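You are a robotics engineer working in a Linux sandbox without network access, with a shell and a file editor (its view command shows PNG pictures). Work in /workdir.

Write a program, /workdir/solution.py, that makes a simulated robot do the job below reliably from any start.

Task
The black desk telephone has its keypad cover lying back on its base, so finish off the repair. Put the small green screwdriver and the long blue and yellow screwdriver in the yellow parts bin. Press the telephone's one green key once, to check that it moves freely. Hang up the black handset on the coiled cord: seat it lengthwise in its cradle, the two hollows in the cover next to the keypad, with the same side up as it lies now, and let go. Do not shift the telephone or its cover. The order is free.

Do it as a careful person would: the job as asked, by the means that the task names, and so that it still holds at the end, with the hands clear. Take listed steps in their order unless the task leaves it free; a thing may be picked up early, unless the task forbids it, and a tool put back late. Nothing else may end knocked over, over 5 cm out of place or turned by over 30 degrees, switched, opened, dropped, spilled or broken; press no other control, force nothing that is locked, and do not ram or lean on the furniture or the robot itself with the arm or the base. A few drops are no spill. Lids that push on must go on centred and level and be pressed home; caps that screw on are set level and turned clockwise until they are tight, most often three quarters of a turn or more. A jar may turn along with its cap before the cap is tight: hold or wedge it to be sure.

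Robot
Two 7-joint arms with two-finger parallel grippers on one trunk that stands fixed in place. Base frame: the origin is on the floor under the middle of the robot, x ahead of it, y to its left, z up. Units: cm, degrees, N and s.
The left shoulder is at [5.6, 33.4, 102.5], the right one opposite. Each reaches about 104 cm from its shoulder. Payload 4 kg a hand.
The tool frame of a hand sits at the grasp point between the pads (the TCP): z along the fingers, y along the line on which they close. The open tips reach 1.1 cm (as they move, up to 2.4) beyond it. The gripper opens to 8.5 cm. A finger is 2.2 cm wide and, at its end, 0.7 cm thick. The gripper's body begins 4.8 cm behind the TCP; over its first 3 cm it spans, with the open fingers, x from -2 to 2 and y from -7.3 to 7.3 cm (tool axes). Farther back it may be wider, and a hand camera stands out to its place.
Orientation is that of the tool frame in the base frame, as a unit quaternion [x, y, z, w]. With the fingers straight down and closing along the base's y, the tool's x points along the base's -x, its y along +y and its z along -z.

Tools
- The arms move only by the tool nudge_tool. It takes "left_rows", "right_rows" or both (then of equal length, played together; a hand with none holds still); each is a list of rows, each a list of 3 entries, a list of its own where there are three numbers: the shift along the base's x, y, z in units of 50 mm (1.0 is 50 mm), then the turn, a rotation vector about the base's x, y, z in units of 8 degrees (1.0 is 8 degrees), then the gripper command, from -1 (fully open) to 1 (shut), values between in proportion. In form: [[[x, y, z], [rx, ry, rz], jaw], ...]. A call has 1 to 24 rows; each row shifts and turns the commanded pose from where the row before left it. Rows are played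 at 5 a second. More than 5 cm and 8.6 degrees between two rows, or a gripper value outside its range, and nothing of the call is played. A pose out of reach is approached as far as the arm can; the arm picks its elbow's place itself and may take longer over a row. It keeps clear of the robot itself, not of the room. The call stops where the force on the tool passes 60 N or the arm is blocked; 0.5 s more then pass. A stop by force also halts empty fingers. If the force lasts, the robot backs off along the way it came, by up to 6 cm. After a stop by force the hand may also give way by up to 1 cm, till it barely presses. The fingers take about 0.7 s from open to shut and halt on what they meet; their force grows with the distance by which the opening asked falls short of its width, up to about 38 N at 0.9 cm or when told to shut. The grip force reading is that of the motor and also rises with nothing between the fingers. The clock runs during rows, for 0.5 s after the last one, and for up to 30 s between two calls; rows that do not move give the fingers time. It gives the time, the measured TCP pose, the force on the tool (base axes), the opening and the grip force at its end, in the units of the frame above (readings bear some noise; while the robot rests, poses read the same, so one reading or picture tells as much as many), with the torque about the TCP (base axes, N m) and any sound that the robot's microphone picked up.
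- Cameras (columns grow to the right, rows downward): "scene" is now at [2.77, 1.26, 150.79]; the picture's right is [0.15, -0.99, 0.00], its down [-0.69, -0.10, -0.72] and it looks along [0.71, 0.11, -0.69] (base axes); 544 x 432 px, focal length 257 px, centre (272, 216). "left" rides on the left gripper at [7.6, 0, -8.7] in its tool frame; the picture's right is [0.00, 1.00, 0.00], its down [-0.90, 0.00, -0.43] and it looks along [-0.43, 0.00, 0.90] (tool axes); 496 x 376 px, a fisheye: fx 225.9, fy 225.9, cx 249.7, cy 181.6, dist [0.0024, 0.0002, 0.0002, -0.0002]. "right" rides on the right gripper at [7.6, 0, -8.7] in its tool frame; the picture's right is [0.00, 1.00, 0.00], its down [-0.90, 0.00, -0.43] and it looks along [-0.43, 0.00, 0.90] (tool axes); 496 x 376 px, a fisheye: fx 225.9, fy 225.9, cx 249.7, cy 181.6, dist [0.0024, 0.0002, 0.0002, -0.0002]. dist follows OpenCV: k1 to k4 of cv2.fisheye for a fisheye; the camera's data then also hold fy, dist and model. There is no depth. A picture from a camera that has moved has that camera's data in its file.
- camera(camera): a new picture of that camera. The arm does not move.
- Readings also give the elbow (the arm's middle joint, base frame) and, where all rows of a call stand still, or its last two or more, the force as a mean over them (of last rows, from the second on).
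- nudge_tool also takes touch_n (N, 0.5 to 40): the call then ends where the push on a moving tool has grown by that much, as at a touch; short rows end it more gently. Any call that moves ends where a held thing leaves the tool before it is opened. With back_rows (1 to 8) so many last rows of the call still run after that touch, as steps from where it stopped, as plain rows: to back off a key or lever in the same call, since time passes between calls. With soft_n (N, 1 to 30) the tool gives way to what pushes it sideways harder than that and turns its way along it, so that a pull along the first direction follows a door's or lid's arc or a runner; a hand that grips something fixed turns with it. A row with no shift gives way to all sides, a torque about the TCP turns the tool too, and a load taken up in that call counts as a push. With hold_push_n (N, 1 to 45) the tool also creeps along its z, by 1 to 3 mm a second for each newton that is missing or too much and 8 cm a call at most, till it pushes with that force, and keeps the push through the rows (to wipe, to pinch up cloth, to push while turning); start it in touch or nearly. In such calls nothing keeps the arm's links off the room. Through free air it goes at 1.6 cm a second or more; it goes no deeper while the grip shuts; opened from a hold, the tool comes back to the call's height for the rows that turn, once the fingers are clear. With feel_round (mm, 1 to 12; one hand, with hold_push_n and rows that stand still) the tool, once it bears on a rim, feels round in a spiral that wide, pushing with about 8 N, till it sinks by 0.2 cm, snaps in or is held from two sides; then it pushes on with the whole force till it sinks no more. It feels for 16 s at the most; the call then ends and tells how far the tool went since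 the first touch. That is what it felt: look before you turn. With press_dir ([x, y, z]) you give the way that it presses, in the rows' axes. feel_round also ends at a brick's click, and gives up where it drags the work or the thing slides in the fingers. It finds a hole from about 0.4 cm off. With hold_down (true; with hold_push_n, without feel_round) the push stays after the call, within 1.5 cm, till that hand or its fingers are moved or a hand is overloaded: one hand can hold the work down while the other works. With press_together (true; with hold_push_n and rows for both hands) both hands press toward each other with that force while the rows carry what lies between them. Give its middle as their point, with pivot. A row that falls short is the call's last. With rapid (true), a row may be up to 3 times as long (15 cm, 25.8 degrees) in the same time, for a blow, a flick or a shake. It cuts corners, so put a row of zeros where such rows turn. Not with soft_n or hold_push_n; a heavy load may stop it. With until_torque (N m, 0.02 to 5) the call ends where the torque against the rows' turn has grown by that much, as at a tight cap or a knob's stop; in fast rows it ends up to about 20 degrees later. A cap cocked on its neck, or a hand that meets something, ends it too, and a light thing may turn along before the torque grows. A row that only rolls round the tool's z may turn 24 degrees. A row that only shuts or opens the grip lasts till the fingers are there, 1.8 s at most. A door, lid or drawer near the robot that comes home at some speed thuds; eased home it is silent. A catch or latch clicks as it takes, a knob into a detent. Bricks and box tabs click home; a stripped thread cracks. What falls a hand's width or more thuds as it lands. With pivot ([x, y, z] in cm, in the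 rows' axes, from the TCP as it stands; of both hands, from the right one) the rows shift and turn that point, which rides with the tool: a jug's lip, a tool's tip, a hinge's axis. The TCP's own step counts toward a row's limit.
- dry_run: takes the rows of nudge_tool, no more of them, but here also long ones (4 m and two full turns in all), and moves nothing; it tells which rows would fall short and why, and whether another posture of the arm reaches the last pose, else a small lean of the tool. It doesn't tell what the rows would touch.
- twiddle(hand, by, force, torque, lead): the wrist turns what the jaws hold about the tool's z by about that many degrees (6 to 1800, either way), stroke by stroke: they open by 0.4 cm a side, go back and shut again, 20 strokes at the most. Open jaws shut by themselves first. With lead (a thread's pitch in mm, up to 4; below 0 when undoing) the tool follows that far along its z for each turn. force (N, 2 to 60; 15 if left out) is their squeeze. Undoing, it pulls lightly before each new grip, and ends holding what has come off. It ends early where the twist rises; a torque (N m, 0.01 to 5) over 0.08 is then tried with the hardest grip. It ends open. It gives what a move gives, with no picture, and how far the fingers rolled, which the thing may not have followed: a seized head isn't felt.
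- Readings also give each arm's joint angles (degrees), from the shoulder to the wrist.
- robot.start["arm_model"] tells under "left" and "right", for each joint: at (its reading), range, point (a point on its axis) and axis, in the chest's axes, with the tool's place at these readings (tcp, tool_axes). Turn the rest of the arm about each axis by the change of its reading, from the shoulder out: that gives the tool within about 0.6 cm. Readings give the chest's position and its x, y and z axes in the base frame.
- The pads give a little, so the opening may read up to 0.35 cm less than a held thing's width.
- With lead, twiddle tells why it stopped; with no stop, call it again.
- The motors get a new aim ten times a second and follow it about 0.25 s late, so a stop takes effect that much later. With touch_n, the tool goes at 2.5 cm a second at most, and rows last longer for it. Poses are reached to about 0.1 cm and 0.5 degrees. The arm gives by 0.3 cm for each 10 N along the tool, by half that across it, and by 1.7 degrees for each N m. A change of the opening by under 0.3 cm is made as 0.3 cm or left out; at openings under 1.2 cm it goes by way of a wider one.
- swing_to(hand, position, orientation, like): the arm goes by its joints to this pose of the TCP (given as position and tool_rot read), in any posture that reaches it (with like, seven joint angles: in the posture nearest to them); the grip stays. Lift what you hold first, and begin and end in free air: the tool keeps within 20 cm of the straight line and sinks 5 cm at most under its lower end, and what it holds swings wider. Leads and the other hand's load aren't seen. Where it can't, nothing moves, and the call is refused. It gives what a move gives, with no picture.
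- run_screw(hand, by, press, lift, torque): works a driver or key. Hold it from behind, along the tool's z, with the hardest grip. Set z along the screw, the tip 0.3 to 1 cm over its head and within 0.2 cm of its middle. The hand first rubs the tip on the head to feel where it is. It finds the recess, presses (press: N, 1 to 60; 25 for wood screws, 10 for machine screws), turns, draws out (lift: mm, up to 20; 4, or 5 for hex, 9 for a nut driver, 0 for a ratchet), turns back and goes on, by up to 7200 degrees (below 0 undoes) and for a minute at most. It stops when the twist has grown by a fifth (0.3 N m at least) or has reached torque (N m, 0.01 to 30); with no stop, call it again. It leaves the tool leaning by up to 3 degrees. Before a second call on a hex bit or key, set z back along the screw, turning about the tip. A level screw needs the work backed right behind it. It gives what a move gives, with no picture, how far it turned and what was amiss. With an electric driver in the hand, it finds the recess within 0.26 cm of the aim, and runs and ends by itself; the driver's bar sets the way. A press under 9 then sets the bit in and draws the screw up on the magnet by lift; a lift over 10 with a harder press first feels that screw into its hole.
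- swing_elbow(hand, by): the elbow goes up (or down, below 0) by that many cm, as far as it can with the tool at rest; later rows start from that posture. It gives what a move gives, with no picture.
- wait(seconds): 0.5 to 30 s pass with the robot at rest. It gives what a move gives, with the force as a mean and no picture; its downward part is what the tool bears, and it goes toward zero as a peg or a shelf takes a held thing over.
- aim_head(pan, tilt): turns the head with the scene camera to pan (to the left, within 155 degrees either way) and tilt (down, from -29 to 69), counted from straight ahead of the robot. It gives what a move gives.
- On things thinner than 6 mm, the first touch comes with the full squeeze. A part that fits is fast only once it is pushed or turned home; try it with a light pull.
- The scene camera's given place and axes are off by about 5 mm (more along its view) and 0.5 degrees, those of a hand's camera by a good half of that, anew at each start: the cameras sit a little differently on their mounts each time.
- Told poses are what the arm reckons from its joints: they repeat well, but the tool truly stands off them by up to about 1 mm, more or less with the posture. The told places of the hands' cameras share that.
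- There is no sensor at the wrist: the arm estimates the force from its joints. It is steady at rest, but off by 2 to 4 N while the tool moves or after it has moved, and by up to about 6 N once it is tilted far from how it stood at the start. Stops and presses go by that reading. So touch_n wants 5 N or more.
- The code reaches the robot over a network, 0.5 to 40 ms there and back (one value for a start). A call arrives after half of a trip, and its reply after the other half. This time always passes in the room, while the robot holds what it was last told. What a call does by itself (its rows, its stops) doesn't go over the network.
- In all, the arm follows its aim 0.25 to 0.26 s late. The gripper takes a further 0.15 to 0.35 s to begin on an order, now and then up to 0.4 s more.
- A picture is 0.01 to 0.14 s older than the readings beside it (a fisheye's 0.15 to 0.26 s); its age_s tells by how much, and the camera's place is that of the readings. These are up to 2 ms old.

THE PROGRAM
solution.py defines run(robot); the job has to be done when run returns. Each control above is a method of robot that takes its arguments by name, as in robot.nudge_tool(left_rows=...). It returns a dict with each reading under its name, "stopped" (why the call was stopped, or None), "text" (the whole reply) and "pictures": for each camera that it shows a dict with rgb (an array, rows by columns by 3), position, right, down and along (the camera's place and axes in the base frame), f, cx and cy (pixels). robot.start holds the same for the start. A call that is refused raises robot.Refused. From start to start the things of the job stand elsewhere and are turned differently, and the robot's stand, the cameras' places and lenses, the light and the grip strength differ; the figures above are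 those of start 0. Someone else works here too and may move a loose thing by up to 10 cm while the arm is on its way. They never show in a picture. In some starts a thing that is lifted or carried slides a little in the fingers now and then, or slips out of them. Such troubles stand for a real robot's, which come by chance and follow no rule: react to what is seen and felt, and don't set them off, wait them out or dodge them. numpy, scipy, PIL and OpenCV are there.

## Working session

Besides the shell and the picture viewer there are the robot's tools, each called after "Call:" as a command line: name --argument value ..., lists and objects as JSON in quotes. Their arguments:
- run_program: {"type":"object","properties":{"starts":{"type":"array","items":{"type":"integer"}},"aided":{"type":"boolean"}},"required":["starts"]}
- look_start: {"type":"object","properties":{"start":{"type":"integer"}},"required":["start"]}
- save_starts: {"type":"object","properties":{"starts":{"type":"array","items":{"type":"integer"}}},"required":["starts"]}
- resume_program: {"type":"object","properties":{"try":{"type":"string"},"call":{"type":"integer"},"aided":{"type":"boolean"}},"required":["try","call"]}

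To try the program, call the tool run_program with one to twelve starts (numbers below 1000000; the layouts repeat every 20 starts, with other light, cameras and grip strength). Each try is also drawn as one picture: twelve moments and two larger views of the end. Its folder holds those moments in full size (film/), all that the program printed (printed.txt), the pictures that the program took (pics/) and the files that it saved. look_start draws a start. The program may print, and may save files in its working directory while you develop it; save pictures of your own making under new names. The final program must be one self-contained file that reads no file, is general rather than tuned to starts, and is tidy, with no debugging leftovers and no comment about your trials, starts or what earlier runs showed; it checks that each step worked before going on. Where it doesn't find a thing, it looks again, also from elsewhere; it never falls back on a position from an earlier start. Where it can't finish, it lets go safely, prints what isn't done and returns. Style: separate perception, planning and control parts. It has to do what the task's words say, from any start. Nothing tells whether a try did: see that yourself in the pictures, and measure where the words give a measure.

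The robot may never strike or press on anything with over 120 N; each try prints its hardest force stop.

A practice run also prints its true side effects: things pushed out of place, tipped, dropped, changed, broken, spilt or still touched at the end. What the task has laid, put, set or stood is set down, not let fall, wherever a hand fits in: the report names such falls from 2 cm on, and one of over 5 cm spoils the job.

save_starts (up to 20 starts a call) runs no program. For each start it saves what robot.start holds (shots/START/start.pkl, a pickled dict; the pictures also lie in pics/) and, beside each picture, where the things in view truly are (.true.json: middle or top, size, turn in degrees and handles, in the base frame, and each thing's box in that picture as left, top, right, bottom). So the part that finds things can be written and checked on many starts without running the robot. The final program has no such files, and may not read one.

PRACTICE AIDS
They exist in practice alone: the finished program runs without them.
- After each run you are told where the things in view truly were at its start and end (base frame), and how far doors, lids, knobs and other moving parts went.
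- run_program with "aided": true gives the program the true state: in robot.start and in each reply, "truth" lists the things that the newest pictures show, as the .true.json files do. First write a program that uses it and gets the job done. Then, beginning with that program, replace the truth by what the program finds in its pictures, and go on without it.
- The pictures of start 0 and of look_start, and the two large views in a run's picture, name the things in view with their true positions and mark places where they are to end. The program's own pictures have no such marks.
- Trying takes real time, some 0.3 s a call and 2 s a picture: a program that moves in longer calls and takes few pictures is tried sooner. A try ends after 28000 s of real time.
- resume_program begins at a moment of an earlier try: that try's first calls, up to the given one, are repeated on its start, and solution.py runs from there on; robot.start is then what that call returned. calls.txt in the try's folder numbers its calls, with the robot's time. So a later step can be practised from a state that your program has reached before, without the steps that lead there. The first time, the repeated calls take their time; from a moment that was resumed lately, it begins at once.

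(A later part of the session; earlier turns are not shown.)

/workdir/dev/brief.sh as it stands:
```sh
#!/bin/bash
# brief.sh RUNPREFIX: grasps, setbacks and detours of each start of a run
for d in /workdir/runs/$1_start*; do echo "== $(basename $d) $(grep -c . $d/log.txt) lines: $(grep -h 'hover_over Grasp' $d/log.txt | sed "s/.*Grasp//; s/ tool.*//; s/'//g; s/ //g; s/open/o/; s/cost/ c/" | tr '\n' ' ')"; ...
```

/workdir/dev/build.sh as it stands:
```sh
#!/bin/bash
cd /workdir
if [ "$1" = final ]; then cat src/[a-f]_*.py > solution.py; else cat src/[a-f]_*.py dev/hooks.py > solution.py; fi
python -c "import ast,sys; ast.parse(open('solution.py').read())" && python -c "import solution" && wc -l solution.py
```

Call:
run_program --starts '[81,82,83,84,85,86,87,88,89,90,100,120]'

```text
start 81: the program ran to its end; ended at 541 s after 214 calls; force stops 0; side effects: none; picture: runs/032_start81/film.png
truly, at the start (base frame, cm): green screwdriver middle [77.4, 28.4, 75.6], turned 36.0 degrees; parts bin middle [64.0, 32.9, 81.2], turned -45.0 degrees; blue screwdriver middle [73.1, -7.6, 75.9], turned -141.0 degrees; telephone handset middle [44.3, 17.6, 77.0], turned 166.0 degrees; handset cradle top [56.9, 0.8, 77.7], turned -45.0 degrees; telephone cover middle [61.5, -2.2, 78.0], turned -45.0 degrees; strip of black tape middle [37.7, 5.1, 75.0], turned -45.0 degrees; coiled cord middle [49.8, 21.1, 75.5]; telephone base middle [63.1, -0.7, 76.7], turned -46.0 degrees; smartphone middle [73.7, -18.0, 79.5], turned -40.0 degrees
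truly, at the end (base frame, cm): green screwdriver middle [64.1, 29.1, 76.0], turned 7.0 degrees; parts bin middle [64.0, 32.9, 81.3], turned -45.0 degrees; blue screwdriver middle [63.1, 34.7, 76.3], turned 26.0 degrees; speaker key middle [61.2, -11.3, 78.2], slid to -0.0 (shut 0.0, open 0.2); telephone handset middle [57.0, 0.3, 79.7], turned -45.0 degrees; handset cradle top [56.9, 0.8, 77.7], turned -45.0 degrees
truly, parts that move: multimeter dial turns from 0 (shut) to 90 (open) degrees: -0 at the start, -0 to -0 on the way, -0 at the end; glue gun trigger slides from 0 (shut) to 11 (open) mm: -0 at the start, -0 to -0 on the way, -0 at the end; speaker key slides from 0 (shut) to 2 (open) mm: -0 at the start, -0 to 1.5 on the way, -0 at the end; hold key slides from 0 (shut) to 2 (open) mm: -0 at the start, -0 to -0 on the way, -0 at the end; memory one key slides from 0 (shut) to 2 (open) mm: -0 at the start, -0 to -0 on the way, -0 at the end; two key slides from 0 (shut) to 2 (open) mm: -0 at the start, -0 to -0 on the way, -0 at the end; exit key slides from 0 (shut) to 2 (open) mm: -0 at the start, -0 to -0 on the way, -0 at the end; mute key slides from 0 (shut) to 2 (open) mm: -0 at the start, -0 to -0 on the way, -0 at the end
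Could not put the blue screwdriver in the bin: it slipped out of the fingers
Done.
cpu 150 s

start 82: the program ran to its end; ended at 386 s after 161 calls; force stops 0; side effects: none; picture: runs/032_start82/film.png
truly, at the start (base frame, cm): green screwdriver middle [69.9, 17.6, 75.6], turned 135.0 degrees; parts bin middle [56.9, 25.8, 81.2], turned -45.0 degrees; blue screwdriver middle [66.0, -14.7, 75.9], turned -141.0 degrees; speaker key middle [54.2, -18.4, 78.2], slid to -0.0 (shut 0.0, open 0.2); telephone handset middle [37.2, 10.5, 77.0], turned 166.0 degrees; handset cradle top [49.8, -6.3, 77.7], turned -45.0 degrees; coiled cord middle [42.7, 14.0, 75.5]; star key middle [49.2, -13.5, 78.2], slid to -0.0 (shut 0.0, open 0.2); zero key middle [50.8, -15.1, 78.2], slid to -0.0 (shut 0.0, open 0.2); hash key middle [52.4, -16.7, 78.2], slid to -0.0 (shut 0.0, open 0.2); seven key middle [50.5, -12.3, 78.3], slid to -0.0 (shut 0.0, open 0.2); eight key middle [52.1, -13.8, 78.3], slid to -0.0 (shut 0.0, open 0.2); nine key middle [53.7, -15.4, 78.3], slid to -0.0 (shut 0.0, open 0.2); four key middle [51.8, -11.0, 78.5], slid to -0.0 (shut 0.0, open 0.2); five key middle [53.4, -12.5, 78.5], slid to -0.0 (shut 0.0, open 0.2); six key middle [55.0, -14.1, 78.5], slid to -0.0 (shut 0.0, open 0.2)
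truly, at the end (base frame, cm): green screwdriver middle [52.2, 22.9, 76.0], turned -97.0 degrees; parts bin middle [56.9, 25.8, 81.2], turned -45.0 degrees; blue screwdriver middle [58.3, 26.1, 76.3], turned 73.0 degrees; speaker key middle [54.2, -18.4, 78.2], slid to -0.0 (shut 0.0, open 0.2); telephone handset middle [49.7, -6.7, 79.7], turned -45.0 degrees; handset cradle top [49.8, -6.3, 77.7], turned -45.0 degrees
truly, parts that move: speaker key slides from 0 (shut) to 2 (open) mm: -0 at the start, -0 to 1.5 on the way, -0 at the end; star key slides from 0 (shut) to 2 (open) mm: -0 at the start, -0 to -0 on the way, -0 at the end; zero key slides from 0 (shut) to 2 (open) mm: -0 at the start, -0 to -0 on the way, -0 at the end; hash key slides from 0 (shut) to 2 (open) mm: -0 at the start, -0 to -0 on the way, -0 at the end; seven key slides from 0 (shut) to 2 (open) mm: -0 at the start, -0 to -0 on the way, -0 at the end; eight key slides from 0 (shut) to 2 (open) mm: -0 at the start, -0 to -0 on the way, -0 at the end; nine key slides from 0 (shut) to 2 (open) mm: -0 at the start, -0 to -0 on the way, -0 at the end; four key slides from 0 (shut) to 2 (open) mm: -0 at the start, -0 to -0 on the way, -0 at the end
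Done.
cpu 85 s

start 83: the program ran to its end; ended at 748 s after 297 calls; force stops 0; side effects: none; picture: runs/032_start83/film.png
truly, at the start (base frame, cm): green screwdriver middle [78.4, 0.2, 75.6], turned 21.0 degrees; parts bin middle [67.5, 15.2, 81.2], turned -45.0 degrees; blue screwdriver middle [76.6, -25.3, 75.9], turned -141.0 degrees; telephone handset middle [47.8, 0.0, 77.0], turned 166.0 degrees; handset cradle top [60.4, -16.9, 77.7], turned -45.0 degrees; strip of black tape middle [41.2, -12.6, 75.0], turned -45.0 degrees; telephone cover middle [65.0, -19.8, 78.0], turned -45.0 degrees; telephone base middle [66.7, -18.3, 76.7], turned -46.0 degrees; smartphone middle [77.3, -35.7, 79.5], turned -40.0 degrees
truly, at the end (base frame, cm): green screwdriver middle [70.1, 20.8, 76.0], turned 88.0 degrees; parts bin middle [67.5, 15.2, 81.2], turned -45.0 degrees; blue screwdriver middle [67.3, 16.5, 76.3], turned 76.0 degrees; speaker key middle [64.8, -28.9, 78.2], slid to -0.0 (shut 0.0, open 0.2); telephone handset middle [60.4, -17.2, 79.7], turned -45.0 degrees; handset cradle top [60.4, -16.9, 77.7], turned -45.0 degrees
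truly, parts that move: multimeter dial turns from 0 (shut) to 90 (open) degrees: -0 at the start, -0 to -0 on the way, -0 at the end; glue gun trigger slides from 0 (shut) to 11 (open) mm: -0 at the start, -0 to -0 on the way, -0 at the end; speaker key slides from 0 (shut) to 2 (open) mm: -0 at the start, -0 to 1.5 on the way, -0 at the end; mute key slides from 0 (shut) to 2 (open) mm: -0 at the start, -0 to -0 on the way, -0 at the end; one key slides from 0 (shut) to 2 (open) mm: -0 at the start, -0 to -0 on the way, -0 at the end; volume key slides from 0 (shut) to 2 (open) mm: -0 at the start, -0 to -0 on the way, -0 at the end; hold key slides from 0 (shut) to 2 (open) mm: -0 at the start, -0 to -0 on the way, -0 at the end; exit key slides from 0 (shut) to 2 (open) mm: -0 at the start, -0 to -0 on the way, -0 at the end
Could not put the blue screwdriver in the bin: it slipped out of the fingers
Could not put the blue screwdriver in the bin: it slipped out of the fingers
Could not put the blue screwdriver in the bin: it slipped out of the fingers
Done.
cpu 232 s

start 84: the program ran to its end; ended at 525 s after 196 calls; force stops 0; side effects: none; picture: runs/032_start84/film.png
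truly, at the start (base frame, cm): green screwdriver middle [61.1, 13.8, 75.6], turned -131.0 degrees; parts bin middle [67.5, 36.4, 81.2], turned -45.0 degrees; blue screwdriver middle [76.6, -4.1, 75.9], turned -141.0 degrees; telephone handset middle [47.8, 21.2, 77.0], turned 166.0 degrees; handset cradle top [60.4, 4.3, 77.7], turned -45.0 degrees; strip of black tape middle [41.2, 8.6, 75.0], turned -45.0 degrees; telephone cover middle [65.0, 1.4, 78.0], turned -45.0 degrees; coiled cord middle [53.3, 24.6, 75.5]
truly, at the end (base frame, cm): green screwdriver middle [63.0, 33.1, 76.0], turned -76.0 degrees; parts bin middle [67.5, 36.4, 81.3], turned -45.0 degrees; blue screwdriver middle [67.3, 36.1, 76.3], turned -105.0 degrees; speaker key middle [64.8, -7.7, 78.2], slid to -0.0 (shut 0.0, open 0.2); telephone handset middle [60.3, 4.0, 79.7], turned -45.0 degrees; handset cradle top [60.4, 4.3, 77.7], turned -45.0 degrees
truly, parts that move: speaker key slides from 0 (shut) to 2 (open) mm: -0 at the start, -0 to 1.5 on the way, -0 at the end; two key slides from 0 (shut) to 2 (open) mm: -0 at the start, -0 to -0 on the way, -0 at the end; three key slides from 0 (shut) to 2 (open) mm: -0 at the start, -0 to -0 on the way, -0 at the end; hold key slides from 0 (shut) to 2 (open) mm: -0 at the start, -0 to -0 on the way, -0 at the end; memory one key slides from 0 (shut) to 2 (open) mm: -0 at the start, -0 to -0 on the way, -0 at the end; five key slides from 0 (shut) to 2 (open) mm: -0 at the start, -0 to -0 on the way, -0 at the end; six key slides from 0 (shut) to 2 (open) mm: -0 at the start, -0 to -0 on the way, -0 at the end; one key slides from 0 (shut) to 2 (open) mm: -0 at the start, -0 to -0 on the way, -0 at the end
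Done.
cpu 159 s

start 85: the program ran to its end; ended at 524 s after 218 calls; force stops 0; side effects: none; picture: runs/032_start85/film.png
truly, at the start (base frame, cm): green screwdriver middle [79.6, 20.9, 75.6], turned -1.0 degrees; parts bin middle [64.0, 25.8, 81.2], turned -45.0 degrees; blue screwdriver middle [73.1, -14.7, 75.9], turned -141.0 degrees; telephone handset middle [44.3, 10.5, 77.0], turned 166.0 degrees; handset cradle top [56.9, -6.3, 77.7], turned -45.0 degrees; blue door middle [18.7, 85.4, 102.9], turned to 85.4 degrees (shut 0.0, open 86.0); telephone cover middle [61.5, -9.3, 78.0], turned -45.0 degrees; strip of black tape middle [37.7, -2.0, 75.0], turned -45.0 degrees; telephone base middle [63.1, -7.8, 76.7], turned -46.0 degrees; smartphone middle [73.7, -25.1, 79.5], turned -40.0 degrees
truly, at the end (base frame, cm): green screwdriver middle [58.6, 24.7, 76.0], turned 79.0 degrees; parts bin middle [64.0, 25.8, 81.2], turned -45.0 degrees; blue screwdriver middle [64.3, 26.3, 76.3], turned 76.0 degrees; speaker key middle [61.2, -18.4, 78.2], slid to -0.0 (shut 0.0, open 0.2); telephone handset middle [56.8, -6.6, 79.7], turned -45.0 degrees; handset cradle top [56.9, -6.3, 77.7], turned -45.0 degrees
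truly, parts that move: blue door turns from 0 (shut) to 86 (open) degrees: 85.4 at the start, 85.4 to 85.4 on the way, 85.4 at the end; multimeter dial turns from 0 (shut) to 90 (open) degrees: -0 at the start, -0 to -0 on the way, -0 at the end; glue gun trigger slides from 0 (shut) to 11 (open) mm: -0 at the start, -0 to -0 on the way, -0 at the end; speaker key slides from 0 (shut) to 2 (open) mm: -0 at the start, -0 to 1.5 on the way, -0 at the end; hold key slides from 0 (shut) to 2 (open) mm: -0 at the start, -0 to -0 on the way, -0 at the end; mute key slides from 0 (shut) to 2 (open) mm: -0 at the start, -0 to -0 on the way, -0 at the end; exit key slides from 0 (shut) to 2 (open) mm: -0 at the start, -0 to -0 on the way, -0 at the end; volume key slides from 0 (shut) to 2 (open) mm: -0 at the start, -0 to -0 on the way, -0 at the end
Done.
cpu 145 s

start 86: the program ran to its end; ended at 507 s after 196 calls; force stops 0; side effects: none; picture: runs/032_start86/film.png
truly, at the start (base frame, cm): green screwdriver middle [70.0, 5.5, 75.6], turned -71.0 degrees; parts bin middle [60.4, 22.3, 81.2], turned -45.0 degrees; blue screwdriver middle [69.5, -18.2, 75.9], turned -141.0 degrees; telephone handset middle [40.8, 7.0, 77.0], turned 166.0 degrees; handset cradle top [53.4, -9.8, 77.7], turned -45.0 degrees; coiled cord middle [46.3, 10.5, 75.5]; star key middle [52.8, -17.1, 78.2], slid to -0.0 (shut 0.0, open 0.2); seven key middle [54.1, -15.8, 78.3], slid to -0.0 (shut 0.0, open 0.2); four key middle [55.4, -14.5, 78.5], slid to -0.0 (shut 0.0, open 0.2); zero key middle [54.4, -18.6, 78.2], slid to -0.0 (shut 0.0, open 0.2); eight key middle [55.6, -17.3, 78.3], slid to -0.0 (shut 0.0, open 0.2); one key middle [56.7, -13.2,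 78.7], slid to -0.0 (shut 0.0, open 0.2); nine key middle [57.2, -18.9, 78.3], slid to -0.0 (shut 0.0, open 0.2); telephone cover middle [57.9, -12.8, 78.0], turned -45.0 degrees; hook switch middle [58.3, -4.9, 78.6], slid to -0.0 (shut 0.0, open 0.6); strip of black tape middle [34.1, -5.5, 75.0], turned -45.0 degrees
truly, at the end (base frame, cm): green screwdriver middle [55.6, 21.7, 76.0], turned 79.0 degrees; parts bin middle [60.4, 22.3, 81.3], turned -45.0 degrees; blue screwdriver middle [60.2, 22.0, 76.3], turned -106.0 degrees; speaker key middle [57.7, -21.9, 78.2], slid to -0.0 (shut 0.0, open 0.2); telephone handset middle [53.3, -10.1, 79.7], turned -45.0 degrees; handset cradle top [53.3, -9.8, 77.7], turned -45.0 degrees
truly, parts that move: star key slides from 0 (shut) to 2 (open) mm: -0 at the start, -0 to -0 on the way, -0 at the end; seven key slides from 0 (shut) to 2 (open) mm: -0 at the start, -0 to -0 on the way, -0 at the end; four key slides from 0 (shut) to 2 (open) mm: -0 at the start, -0 to -0 on the way, -0 at the end; zero key slides from 0 (shut) to 2 (open) mm: -0 at the start, -0 to -0 on the way, -0 at the end; eight key slides from 0 (shut) to 2 (open) mm: -0 at the start, -0 to -0 on the way, -0 at the end; one key slides from 0 (shut) to 2 (open) mm: -0 at the start, -0 to -0 on the way, -0 at the end; nine key slides from 0 (shut) to 2 (open) mm: -0 at the start, -0 to -0 on the way, -0 at the end; hook switch slides from 0 (shut) to 6 (open) mm: -0 at the start, -0 to 0.2 on the way, 0.2 at the end
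Done.
cpu 137 s

start 87: the program ran to its end; ended at 504 s after 205 calls; force stops 0; side effects: none; picture: runs/032_start87/film.png
truly, at the start (base frame, cm): green screwdriver middle [76.4, 21.6, 75.6], turned 103.0 degrees; parts bin middle [67.5, 36.4, 81.2], turned -45.0 degrees; blue screwdriver middle [76.6, -4.1, 75.9], turned -141.0 degrees; telephone handset middle [47.8, 21.2, 77.0], turned 166.0 degrees; handset cradle top [60.4, 4.3, 77.7], turned -45.0 degrees; coiled cord middle [53.3, 24.6, 75.5]; strip of black tape middle [41.2, 8.6, 75.0], turned -45.0 degrees
truly, at the end (base frame, cm): green screwdriver middle [63.0, 33.5, 76.0], turned -97.0 degrees; parts bin middle [67.5, 36.4, 81.3], turned -45.0 degrees; blue screwdriver middle [67.1, 35.6, 76.3], turned -108.0 degrees; speaker key middle [64.8, -7.7, 78.2], slid to -0.0 (shut 0.0, open 0.2); telephone handset middle [60.1, 4.1, 79.7], turned -45.0 degrees; handset cradle top [60.4, 4.3, 77.7], turned -45.0 degrees
truly, parts that move: speaker key slides from 0 (shut) to 2 (open) mm: -0 at the start, -0 to 1.5 on the way, -0 at the end; hold key slides from 0 (shut) to 2 (open) mm: -0 at the start, -0 to -0 on the way, -0 at the end; two key slides from 0 (shut) to 2 (open) mm: -0 at the start, -0 to -0 on the way, -0 at the end; memory one key slides from 0 (shut) to 2 (open) mm: -0 at the start, -0 to -0 on the way, -0 at the end; mute key slides from 0 (shut) to 2 (open) mm: -0 at the start, -0 to -0 on the way, -0 at the end; exit key slides from 0 (shut) to 2 (open) mm: -0 at the start, -0 to -0 on the way, -0 at the end; one key slides from 0 (shut) to 2 (open) mm: -0 at the start, -0 to -0 on the way, -0 at the end; delete key slides from 0 (shut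) to 2 (open) mm: -0 at the start, -0 to -0 on the way, -0 at the end
Could not hang up the handset: it slipped out of the fingers
Done.
cpu 128 s

start 88: the program ran to its end; ended at 484 s after 190 calls; force stops 0; side effects: none; picture: runs/032_start88/film.png
truly, at the start (base frame, cm): green screwdriver middle [69.3, 7.6, 75.6], turned 33.0 degrees; parts bin middle [56.9, 25.8, 81.2], turned -45.0 degrees; blue screwdriver middle [66.0, -14.7, 75.9], turned -141.0 degrees; speaker key middle [54.2, -18.4, 78.2], slid to -0.0 (shut 0.0, open 0.2); telephone handset middle [37.2, 10.6, 77.0], turned 166.0 degrees; handset cradle top [49.8, -6.3, 77.7], turned -45.0 degrees; coiled cord middle [42.7, 14.0, 75.5]; star key middle [49.2, -13.5, 78.2], slid to -0.0 (shut 0.0, open 0.2); hook switch middle [54.7, -1.4, 78.6], slid to -0.0 (shut 0.0, open 0.6); seven key middle [50.5, -12.2, 78.3], slid to -0.0 (shut 0.0, open 0.2); four key middle [51.8, -10.9, 78.5], slid to -0.0 (shut 0.0, open 0.2); zero key middle [50.8, -15.1, 78.2], slid to -0.0 (shut 0.0, open 0.2); eight key middle [52.1, -13.8, 78.3], slid to -0.0 (shut 0.0, open 0.2); one key middle [53.1, -9.7, 78.7], slid to -0.0 (shut 0.0, open 0.2); five key middle [53.4, -12.5, 78.5], slid to -0.0 (shut 0.0, open 0.2); hash key middle [52.4, -16.7, 78.2], slid to -0.0 (shut 0.0, open 0.2)
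truly, at the end (base frame, cm): green screwdriver middle [55.9, 21.5, 76.0], turned 11.0 degrees; parts bin middle [56.9, 25.8, 81.2], turned -45.0 degrees; blue screwdriver middle [57.6, 26.5, 76.3], turned 14.0 degrees; speaker key middle [54.2, -18.3, 78.2], slid to -0.0 (shut 0.0, open 0.2); telephone handset middle [49.8, -6.7, 79.7], turned -44.0 degrees; handset cradle top [49.8, -6.3, 77.7], turned -45.0 degrees
truly, parts that move: speaker key slides from 0 (shut) to 2 (open) mm: -0 at the start, -0 to 1.5 on the way, -0 at the end; star key slides from 0 (shut) to 2 (open) mm: -0 at the start, -0 to -0 on the way, -0 at the end; hook switch slides from 0 (shut) to 6 (open) mm: -0 at the start, -0 to -0 on the way, -0 at the end; seven key slides from 0 (shut) to 2 (open) mm: -0 at the start, -0 to -0 on the way, -0 at the end; four key slides from 0 (shut) to 2 (open) mm: -0 at the start, -0 to -0 on the way, -0 at the end; zero key slides from 0 (shut) to 2 (open) mm: -0 at the start, -0 to -0 on the way, -0 at the end; eight key slides from 0 (shut) to 2 (open) mm: -0 at the start, -0 to -0 on the way, -0 at the end; one key slides from 0 (shut) to 2 (open) mm: -0 at the start, -0 to -0 on the way, -0 at the end
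Done.
cpu 145 s

start 89: the program ran to its end; ended at 587 s after 226 calls; force stops 0; side effects: none; picture: runs/032_start89/film.png
truly, at the start (base frame, cm): green screwdriver middle [71.6, -0.9, 75.6], turned -56.0 degrees; parts bin middle [64.0, 18.8, 81.2], turned -45.0 degrees; blue screwdriver middle [73.1, -21.7, 75.9], turned -141.0 degrees; telephone handset middle [44.3, 3.5, 77.0], turned 166.0 degrees; handset cradle top [56.9, -13.4, 77.7], turned -45.0 degrees; coiled cord middle [49.8, 7.0, 75.5]; star key middle [56.3, -20.6, 78.2], slid to -0.0 (shut 0.0, open 0.2); seven key middle [57.6, -19.3, 78.3], slid to -0.0 (shut 0.0, open 0.2); four key middle [58.9, -18.0, 78.5], slid to -0.0 (shut 0.0, open 0.2); zero key middle [57.9, -22.2, 78.2], slid to -0.0 (shut 0.0, open 0.2); eight key middle [59.2, -20.9, 78.3], slid to -0.0 (shut 0.0, open 0.2); one key middle [60.2, -16.7, 78.7], slid to -0.0 (shut 0.0, open 0.2); hash key middle [59.5, -23.7, 78.2], slid to -0.0 (shut 0.0, open 0.2); strip of black tape middle [37.7, -9.1, 75.0], turned -45.0 degrees; telephone cover middle [61.5, -16.3, 78.0], turned -45.0 degrees; hook switch middle [61.8, -8.5, 78.6], slid to -0.0 (shut 0.0, open 0.6)
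truly, at the end (base frame, cm): green screwdriver middle [60.6, 19.1, 76.0], turned 79.0 degrees; parts bin middle [64.0, 18.8, 81.3], turned -45.0 degrees; blue screwdriver middle [64.3, 18.5, 76.3], turned -104.0 degrees; speaker key middle [61.2, -25.4, 78.2], slid to -0.0 (shut 0.0, open 0.2); telephone handset middle [56.7, -13.5, 79.7], turned -45.0 degrees; handset cradle top [56.9, -13.3, 77.7], turned -45.0 degrees
truly, parts that move: star key slides from 0 (shut) to 2 (open) mm: -0 at the start, -0 to -0 on the way, -0 at the end; seven key slides from 0 (shut) to 2 (open) mm: -0 at the start, -0 to -0 on the way, -0 at the end; four key slides from 0 (shut) to 2 (open) mm: -0 at the start, -0 to -0 on the way, -0 at the end; zero key slides from 0 (shut) to 2 (open) mm: -0 at the start, -0 to -0 on the way, -0 at the end; eight key slides from 0 (shut) to 2 (open) mm: -0 at the start, -0 to -0 on the way, -0 at the end; one key slides from 0 (shut) to 2 (open) mm: -0 at the start, -0 to -0 on the way, -0 at the end; hash key slides from 0 (shut) to 2 (open) mm: -0 at the start, -0 to -0 on the way, -0 at the end; hook switch slides from 0 (shut) to 6 (open) mm: -0 at the start, -0 to -0 on the way, -0 at the end
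Could not put the blue screwdriver in the bin: it slipped out of the fingers
Done.
cpu 162 s

start 90: the program ran to its end; ended at 469 s after 195 calls; force stops 0; side effects: none; picture: runs/032_start90/film.png
truly, at the start (base frame, cm): green screwdriver middle [78.4, 11.3, 75.6], turned 16.0 degrees; parts bin middle [71.1, 25.8, 81.2], turned -45.0 degrees; blue screwdriver middle [80.1, -14.7, 75.9], turned -141.0 degrees; telephone handset middle [51.4, 10.5, 77.0], turned 166.0 degrees; handset cradle top [64.0, -6.3, 77.7], turned -45.0 degrees; strip of black tape middle [44.7, -2.0, 75.0], turned -45.0 degrees; coiled cord middle [56.9, 14.0, 75.5]; telephone cover middle [68.5, -9.3, 78.0], turned -45.0 degrees
truly, at the end (base frame, cm): green screwdriver middle [67.3, 26.0, 76.0], turned 83.0 degrees; parts bin middle [71.1, 25.8, 81.3], turned -45.0 degrees; blue screwdriver middle [71.2, 25.4, 76.3], turned -105.0 degrees; speaker key middle [68.3, -18.4, 78.2], slid to -0.0 (shut 0.0, open 0.2); telephone handset middle [63.9, -6.5, 79.7], turned -44.0 degrees; handset cradle top [63.9, -6.3, 77.7], turned -45.0 degrees
truly, parts that move: speaker key slides from 0 (shut) to 2 (open) mm: -0 at the start, -0 to 1.5 on the way, -0 at the end; volume key slides from 0 (shut) to 2 (open) mm: -0 at the start, -0 to -0 on the way, -0 at the end; mute key slides from 0 (shut) to 2 (open) mm: -0 at the start, -0 to -0 on the way, -0 at the end; exit key slides from 0 (shut) to 2 (open) mm: -0 at the start, -0 to -0 on the way, -0 at the end; hold key slides from 0 (shut) to 2 (open) mm: -0 at the start, -0 to -0 on the way, -0 at the end; delete key slides from 0 (shut) to 2 (open) mm: -0 at the start, -0 to -0 on the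 way, -0 at the end; one key slides from 0 (shut) to 2 (open) mm: -0 at the start, -0 to -0 on the way, -0 at the end; memory one key slides from 0 (shut) to 2 (open) mm: -0 at the start, -0 to -0 on the way, -0 at the end
Done.
cpu 120 s

start 100: the program ran to its end; ended at 517 s after 210 calls; force stops 0; side effects: none; picture: runs/032_start100/film.png
truly, at the start (base frame, cm): green screwdriver middle [78.2, 17.9, 75.6], turned 23.0 degrees; parts bin middle [71.1, 32.9, 81.2], turned -45.0 degrees; blue screwdriver middle [80.1, -7.6, 75.9], turned -141.0 degrees; telephone handset middle [51.4, 17.6, 77.0], turned 166.0 degrees; handset cradle top [64.0, 0.7, 77.7], turned -45.0 degrees; coiled cord middle [56.9, 21.1, 75.5]; strip of black tape middle [44.7, 5.0, 75.0], turned -45.0 degrees; telephone cover middle [68.5, -2.2, 78.0], turned -45.0 degrees
truly, at the end (base frame, cm): green screwdriver middle [67.6, 33.0, 76.0], turned 83.0 degrees; parts bin middle [71.1, 32.9, 81.3], turned -45.0 degrees; blue screwdriver middle [71.3, 33.2, 76.3], turned -105.0 degrees; speaker key middle [68.3, -11.3, 78.2], slid to -0.0 (shut 0.0, open 0.2); telephone handset middle [63.9, 0.5, 79.7], turned -45.0 degrees; handset cradle top [63.9, 0.8, 77.7], turned -45.0 degrees
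truly, parts that move: multimeter dial turns from 0 (shut) to 90 (open) degrees: -0 at the start, -0 to -0 on the way, -0 at the end; glue gun trigger slides from 0 (shut) to 11 (open) mm: -0 at the start, -0 to -0 on the way, -0 at the end; speaker key slides from 0 (shut) to 2 (open) mm: -0 at the start, -0 to 1.5 on the way, -0 at the end; hold key slides from 0 (shut) to 2 (open) mm: -0 at the start, -0 to -0 on the way, -0 at the end; mute key slides from 0 (shut) to 2 (open) mm: -0 at the start, -0 to -0 on the way, -0 at the end; two key slides from 0 (shut) to 2 (open) mm: -0 at the start, -0 to -0 on the way, -0 at the end; one key slides from 0 (shut) to 2 (open) mm: -0 at the start, -0 to -0 on the way, -0 at the end; memory one key slides from 0 (shut) to 2 (open) mm: -0 at the start, -0 to -0 on the way, -0 at the end
Could not put the blue screwdriver in the bin: it slipped out of the fingers
Done.
cpu 129 s

start 120: the program ran to its end; ended at 495 s after 206 calls; force stops 0; side effects: none; picture: runs/032_start120/film.png
truly, at the start (base frame, cm): green screwdriver middle [78.2, 17.9, 75.6], turned 23.0 degrees; parts bin middle [71.1, 32.9, 81.2], turned -45.0 degrees; blue screwdriver middle [80.1, -7.6, 75.9], turned -141.0 degrees; telephone handset middle [51.4, 17.6, 77.0], turned 166.0 degrees; handset cradle top [64.0, 0.8, 77.7], turned -45.0 degrees
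truly, at the end (base frame, cm): green screwdriver middle [70.2, 28.3, 76.0], turned 7.0 degrees; parts bin middle [71.0, 32.9, 81.2], turned -45.0 degrees; blue screwdriver middle [70.7, 33.9, 76.3], turned -167.0 degrees; speaker key middle [68.3, -11.3, 78.2], slid to -0.0 (shut 0.0, open 0.2); telephone handset middle [63.9, 0.5, 79.7], turned -44.0 degrees; handset cradle top [63.9, 0.8, 77.7], turned -45.0 degrees
truly, parts that move: multimeter dial turns from 0 (shut) to 90 (open) degrees: -0 at the start, -0 to -0 on the way, -0 at the end; speaker key slides from 0 (shut) to 2 (open) mm: -0 at the start, -0 to 1.5 on the way, -0 at the end; hold key slides from 0 (shut) to 2 (open) mm: -0 at the start, -0 to -0 on the way, -0 at the end; mute key slides from 0 (shut) to 2 (open) mm: -0 at the start, -0 to -0 on the way, -0 at the end; memory one key slides from 0 (shut) to 2 (open) mm: -0 at the start, -0 to -0 on the way, -0 at the end; exit key slides from 0 (shut) to 2 (open) mm: -0 at the start, -0 to -0 on the way, -0 at the end; two key slides from 0 (shut) to 2 (open) mm: -0 at the start, -0 to -0 on the way, -0 at the end; volume key slides from 0 (shut) to 2 (open) mm: -0 at the start, -0 to -0 on the way, -0 at the end
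Could not hang up the handset: it slipped out of the fingers
Done.
cpu 116 s
```

```bash
cd /workdir && dev/build.sh final && dev/brief.sh 032 170
```

```text
1880 solution.py
== 032_start100 414 lines: (left,-2.2,0,6)o3.7 c1.14 (right,-6.5,0,-30)o3.5 c5.23 (right,-7.3,180,30)o3.6 c4.26 (left,-5.7,180,18)o4.1 c0.15 (left,0.0,0,-6)o7.0 c0.02 
191: #98 nudge_tool R t=267 rows 7 at [84.69, -4.44, 83.29] F [0.3, -0.8, 1.0] w 0.00 j3 1 STOPPED row 5 (right hand): the held thing left the tool; the commanded 
192: ! pick_up: it slipped out of the fingers
193: ! stow: it slipped out of the fingers
== 032_start120 402 lines: (left,-1.2,0,6)o3.0 c1.14 (right,-6.5,0,-30)o3.5 c4.94 (left,-5.7,180,18)o4.1 c0.29 (left,0.0,0,-6)o7.0 c0.02 (left,0.0,0,-6)o7.0 c0.52 
318: #160 nudge_tool L t=404 rows 7 at [51.33, 17.48, 84.88] F [0.7, 0.6, 0.3] w 2.08 j3 1 STOPPED row 6 (left hand): the held thing left the tool; the commanded p
319: ! pick_up: it slipped out of the fingers
320: ! hang_up: it slipped out of the fingers
== 032_start81 413 lines: (left,-2.2,0,6)o7.2 c2.67 (right,-5.7,180,18)o3.5 c3.37 (left,-3.6,0,6)o3.6 c0.29 (left,-3.6,180,0)o3.6 c0.26 (left,0.0,0,-6)o7.0 c0.03 
249: #130 nudge_tool L t=343 rows 7 at [69.13, 16.92, 82.81] F [-1.6, 1.3, -0.3] w 0.00 j3 -2 STOPPED row 5 (left hand): the held thing left the tool; the commanded p
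250: ! pick_up: it slipped out of the fingers
251: ! stow: it slipped out of the fingers
== 032_start82 306 lines: (left,-2.2,180,12)o3.0 c0.75 (right,-3.6,0,6)o3.0 c1.97 (left,0.0,0,-6)o7.0 c0.04 
== 032_start83 576 lines: (right,-1.2,0,18)o3.0 c1.26 (left,-2.2,0,24)o3.0 c1.32 (right,-5.7,0,-18)o3.5 c2.17 (right,-7.3,0,-6)o4.2 c6.13 (left,-5.7,180,18)o4.1 c0.15 (left,-5.7,180,12)o4.1 c0.17 (right,0.0,0,-6)o7.0 c0.02 (left,-5.7,180,12)o4.1 c0.68 
99: < close_on False
241: #123 nudge_tool R t=322 rows 4 at [80.75, -22.11, 91.21] F [0.1, 1.1, -1.8] w 0.00 j3 2 STOPPED row 4 (right hand): the held thing left the tool; the commanded 
242: ! carry: it slipped out of the fingers
243: ! lay_on_table: it slipped out of the fingers
244: ! hand_over: it slipped out of the fingers
245: ! stow: it slipped out of the fingers
360: #185 nudge_tool L t=498 rows 7 at [74.93, -3.22, 85.65] F [-1.2, -1.0, -2.1] w 0.00 j3 -0 STOPPED row 7 (left hand): the held thing left the tool; the commanded p
361: ! pick_up: it slipped out of the fingers
362: ! stow: it slipped out of the fingers
408: #210 nudge_tool L t=556 rows 7 at [73.39, -0.32, 85.36] F [-1.1, -1.7, -1.5] w 0.00 j3 -2 STOPPED row 7 (left hand): the held thing left the tool; the commanded p
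409: ! pick_up: it slipped out of the fingers
410: ! stow: it slipped out of the fingers
== 032_start84 389 lines: (left,-4.2,180,12)o2.4 c6.69 (left,-3.2,180,18)o3.0 c1.02 (right,-7.3,180,24)o3.6 c2.25 (left,-5.7,0,-12)o4.1 c0.68 (left,0.0,0,-6)o7.0 c0.02 
== 032_start85 419 lines: (left,-1.2,0,6)o6.0 c2.05 (left,-1.2,0,0)o6.0 c1.85 (right,-5.7,180,12)o3.5 c1.90 (left,-3.6,180,6)o3.6 c0.26 (left,0.0,0,-6)o7.0 c0.02 
100: < close_on False
== 032_start86 375 lines: (left,-2.2,0,0)o3.0 c0.47 (right,-5.7,0,-12)o3.5 c2.61 (left,-5.7,0,-12)o4.1 c0.09 (left,0.0,0,-6)o7.0 c0.02 
== 032_start87 402 lines: (left,-2.2,180,12)o3.0 c0.75 (right,-7.3,180,24)o3.6 c3.47 (left,-6.5,0,-12)o4.2 c0.47 (left,0.0,0,-6)o7.0 c0.02 (left,0.0,0,-6)o7.0 c0.02 
318: #159 nudge_tool L t=414 rows 7 at [47.7, 20.89, 85.4] F [0.6, -2.2, -0.7] w 2.03 j3 -1 STOPPED row 6 (left hand): the held thing left the tool; the commanded p
319: ! pick_up: it slipped out of the fingers
320: ! hang_up: it slipped out of the fingers
== 032_start88 371 lines: (left,-2.2,0,0)o3.0 c0.47 (right,-5.7,180,12)o3.5 c1.86 (left,-3.6,0,6)o3.6 c0.26 (left,0.0,0,-6)o7.0 c0.04 
== 032_start89 433 lines: (left,-2.2,0,6)o3.0 c0.60 (right,-5.7,0,-12)o3.5 c2.03 (right,-6.5,0,-12)o3.5 c2.32 (left,-5.7,180,18)o4.1 c0.15 (right,0.0,0,-6)o7.0 c0.02 
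201: #105 nudge_tool R t=284 rows 7 at [77.37, -18.55, 85.32] F [1.1, 1.8, 0.4] w 0.00 j3 1 STOPPED row 7 (right hand): the held thing left the tool; the commanded 
202: ! pick_up: it slipped out of the fingers
203: ! stow: it slipped out of the fingers
== 032_start90 382 lines: (left,-1.2,0,12)o4.8 c1.84 (right,-6.5,180,24)o3.5 c3.63 (left,-5.7,180,18)o4.1 c0.15 (right,0.0,0,-6)o7.0 c0.02 
```

```bash
cd /workdir && for r in 86 88 89 90; do echo "== $r"; sed -n '/> seat_handset/,/< seat_handset/p' runs/032_start$r/log.txt | grep nudge | sed 's/^ *//' | cut -c1-130 | tail -4; done; grep -l -i "hook" dev/*.py; grep -rh -i -o '"name": "[^"]*hook[^"]*"[^}]*' shots/*/pics/*.true.json 2>/dev/null | head -2 | cut -c1-500; grep -rh -o '"name": "handset cradle"[^}]*' shots/0/pics/*.true.json | head -1 | cut -c1-500; grep -rh -o '"name": "telephone handset"[^}]*' shots/0/pics/*.true.json | head -1 | cut -c1-500
```

```text
== 86
#187 nudge_tool L t=489 rows 3 at [53.37, -10.11, 81.88] F [1.4, -1.9, -0.1] w 4.43 j3 7
#188 nudge_tool L t=490 rows 3 at [53.38, -10.13, 81.76] F [-0.9, -0.4, -0.3] w 4.43 j3 7 heard: click
#189 nudge_tool L t=491 rows 3 at [53.39, -10.11, 81.53] F [-0.4, -1.5, 0.4] w 4.43 j3 7
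#190 nudge_tool L t=493 rows 3 at [53.4, -10.11, 81.54] F [-0.4, -1.4, 1.0] w 6.01 j3 7
== 88
#181 nudge_tool L t=466 rows 3 at [49.83, -6.64, 81.95] F [-2.1, 1.7, 0.0] w 4.44 j3 25
#182 nudge_tool L t=468 rows 3 at [49.81, -6.6, 81.72] F [-1.8, 2.5, -0.7] w 4.44 j3 25 heard: click
#183 nudge_tool L t=469 rows 3 at [49.73, -6.63, 81.54] F [-1.3, 1.4, 0.1] w 4.44 j3 25
#184 nudge_tool L t=470 rows 3 at [49.74, -6.63, 81.55] F [-0.5, 1.4, 1.1] w 6.04 j3 25
== 89
#217 nudge_tool R t=570 rows 3 at [56.87, -13.6, 81.9] F [-0.7, 0.4, 1.8] w 4.44 j3 -18
#218 nudge_tool R t=571 rows 3 at [56.9, -13.58, 81.85] F [-0.1, 0.7, 5.0] w 4.44 j3 -18
#219 nudge_tool R t=572 rows 3 at [56.92, -13.56, 81.77] F [-0.2, 1.0, 7.6] w 4.44 j3 -18
#220 nudge_tool R t=575 rows 3 at [56.9, -13.57, 81.75] F [0.7, 0.8, 3.2] w 6.00 j3 -18 heard: click
== 90
#186 nudge_tool R t=452 rows 3 at [63.84, -6.51, 81.91] F [-1.6, -0.1, 1.0] w 4.44 j3 -10
#187 nudge_tool R t=453 rows 3 at [63.83, -6.5, 81.67] F [-1.8, 0.3, 1.0] w 4.44 j3 -10 heard: click
#188 nudge_tool R t=454 rows 3 at [63.86, -6.51, 81.51] F [-3.2, -1.4, 0.5] w 4.44 j3 -10
#189 nudge_tool R t=456 rows 3 at [63.86, -6.51, 81.51] F [-1.4, -1.8, 3.2] w 6.05 j3 -11
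dev/phys1.py
"name": "hook switch", "centre": [54.7, -1.4, 78.6], "handles": [[54.7, -1.4, 78.9]], "moves": "slides", "axis": [0.06, 0.06, -1.0], "now": -0.0, "shut_open": [0.0, 0.6], "box": [144, 185, 152, 194]
"name": "hook switch", "centre": [54.7, -1.4, 78.6], "handles": [[54.7, -1.4, 78.9]], "moves": "slides", "axis": [0.06, 0.06, -1.0], "now": -0.0, "shut_open": [0.0, 0.6]
"name": "handset cradle", "top": [64.0, 0.7, 77.7], "size": [5.4, 19.8], "yaw": -45.0
"name": "telephone handset", "centre": [51.4, 17.6, 77.0], "size": [4.9, 19.2, 4.0], "yaw": 166.0, "tilt": 0, "foot_top_z": [75.0, 79.0], "box": [146, 127, 242, 172]
```

```bash
cd /workdir && ls && ls dev src && wc -l src/* solution.py && cat dev/build.sh && ls -d */ | head -50
```

```text
dev
pics
runs
shots
solution.py
src
start0
view
dev:
after.py
brief.sh
build.sh
colstat.py
dropper.py
ed.py
ends.py
exp1.py
exp2.py
exp3.py
exp4.py
exp5.py
expc.py
geo.py
h1.py
h2.py
h3.py
h4.py
h5.py
h6.py
h7.py
h8.py
hooks.py
k1.py
k2.py
k3.py
k4.py
k5.py
k6.py
k7.py
k8.py
kin.py
layouts.py
lib.py
log.sh
m1.py
m2.py
m3.py
m4.py
m5.py
m6.py
mont.py
motion.py
mount2L.npy
mounts2.npz
n1.py
n10.py
n11.py
n12.py
n13.py
n14.py
n2.py
n3.py
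n4.py
n5.py
n6.py
n7.py
n8.py
n9.py
p1.py
p2.py
p3.py
p4.py
p5.py
p6.py
p7.py
phys1.py
plantest.py
plantest2.py
plantest3.py
slides.py
summ.py
t1.py
t2.py
t3.py
t4.py
t5.py
t6.py
t7.py
t8.py
t9.py

src:
a_geometry.py
b_shapes.py
c_perception.py
d_planning.py
e_control.py
f_job.py
   101 src/a_geometry.py
   205 src/b_shapes.py
   591 src/c_perception.py
   424 src/d_planning.py
   162 src/e_control.py
   397 src/f_job.py
  1880 solution.py
  3760 total
#!/bin/bash
cd /workdir
if [ "$1" = final ]; then cat src/[a-f]_*.py > solution.py; else cat src/[a-f]_*.py dev/hooks.py > solution.py; fi
python -c "import ast,sys; ast.parse(open('solution.py').read())" && python -c "import solution" && wc -l solution.py
dev/
pics/
runs/
shots/
src/
start0/
view/
```

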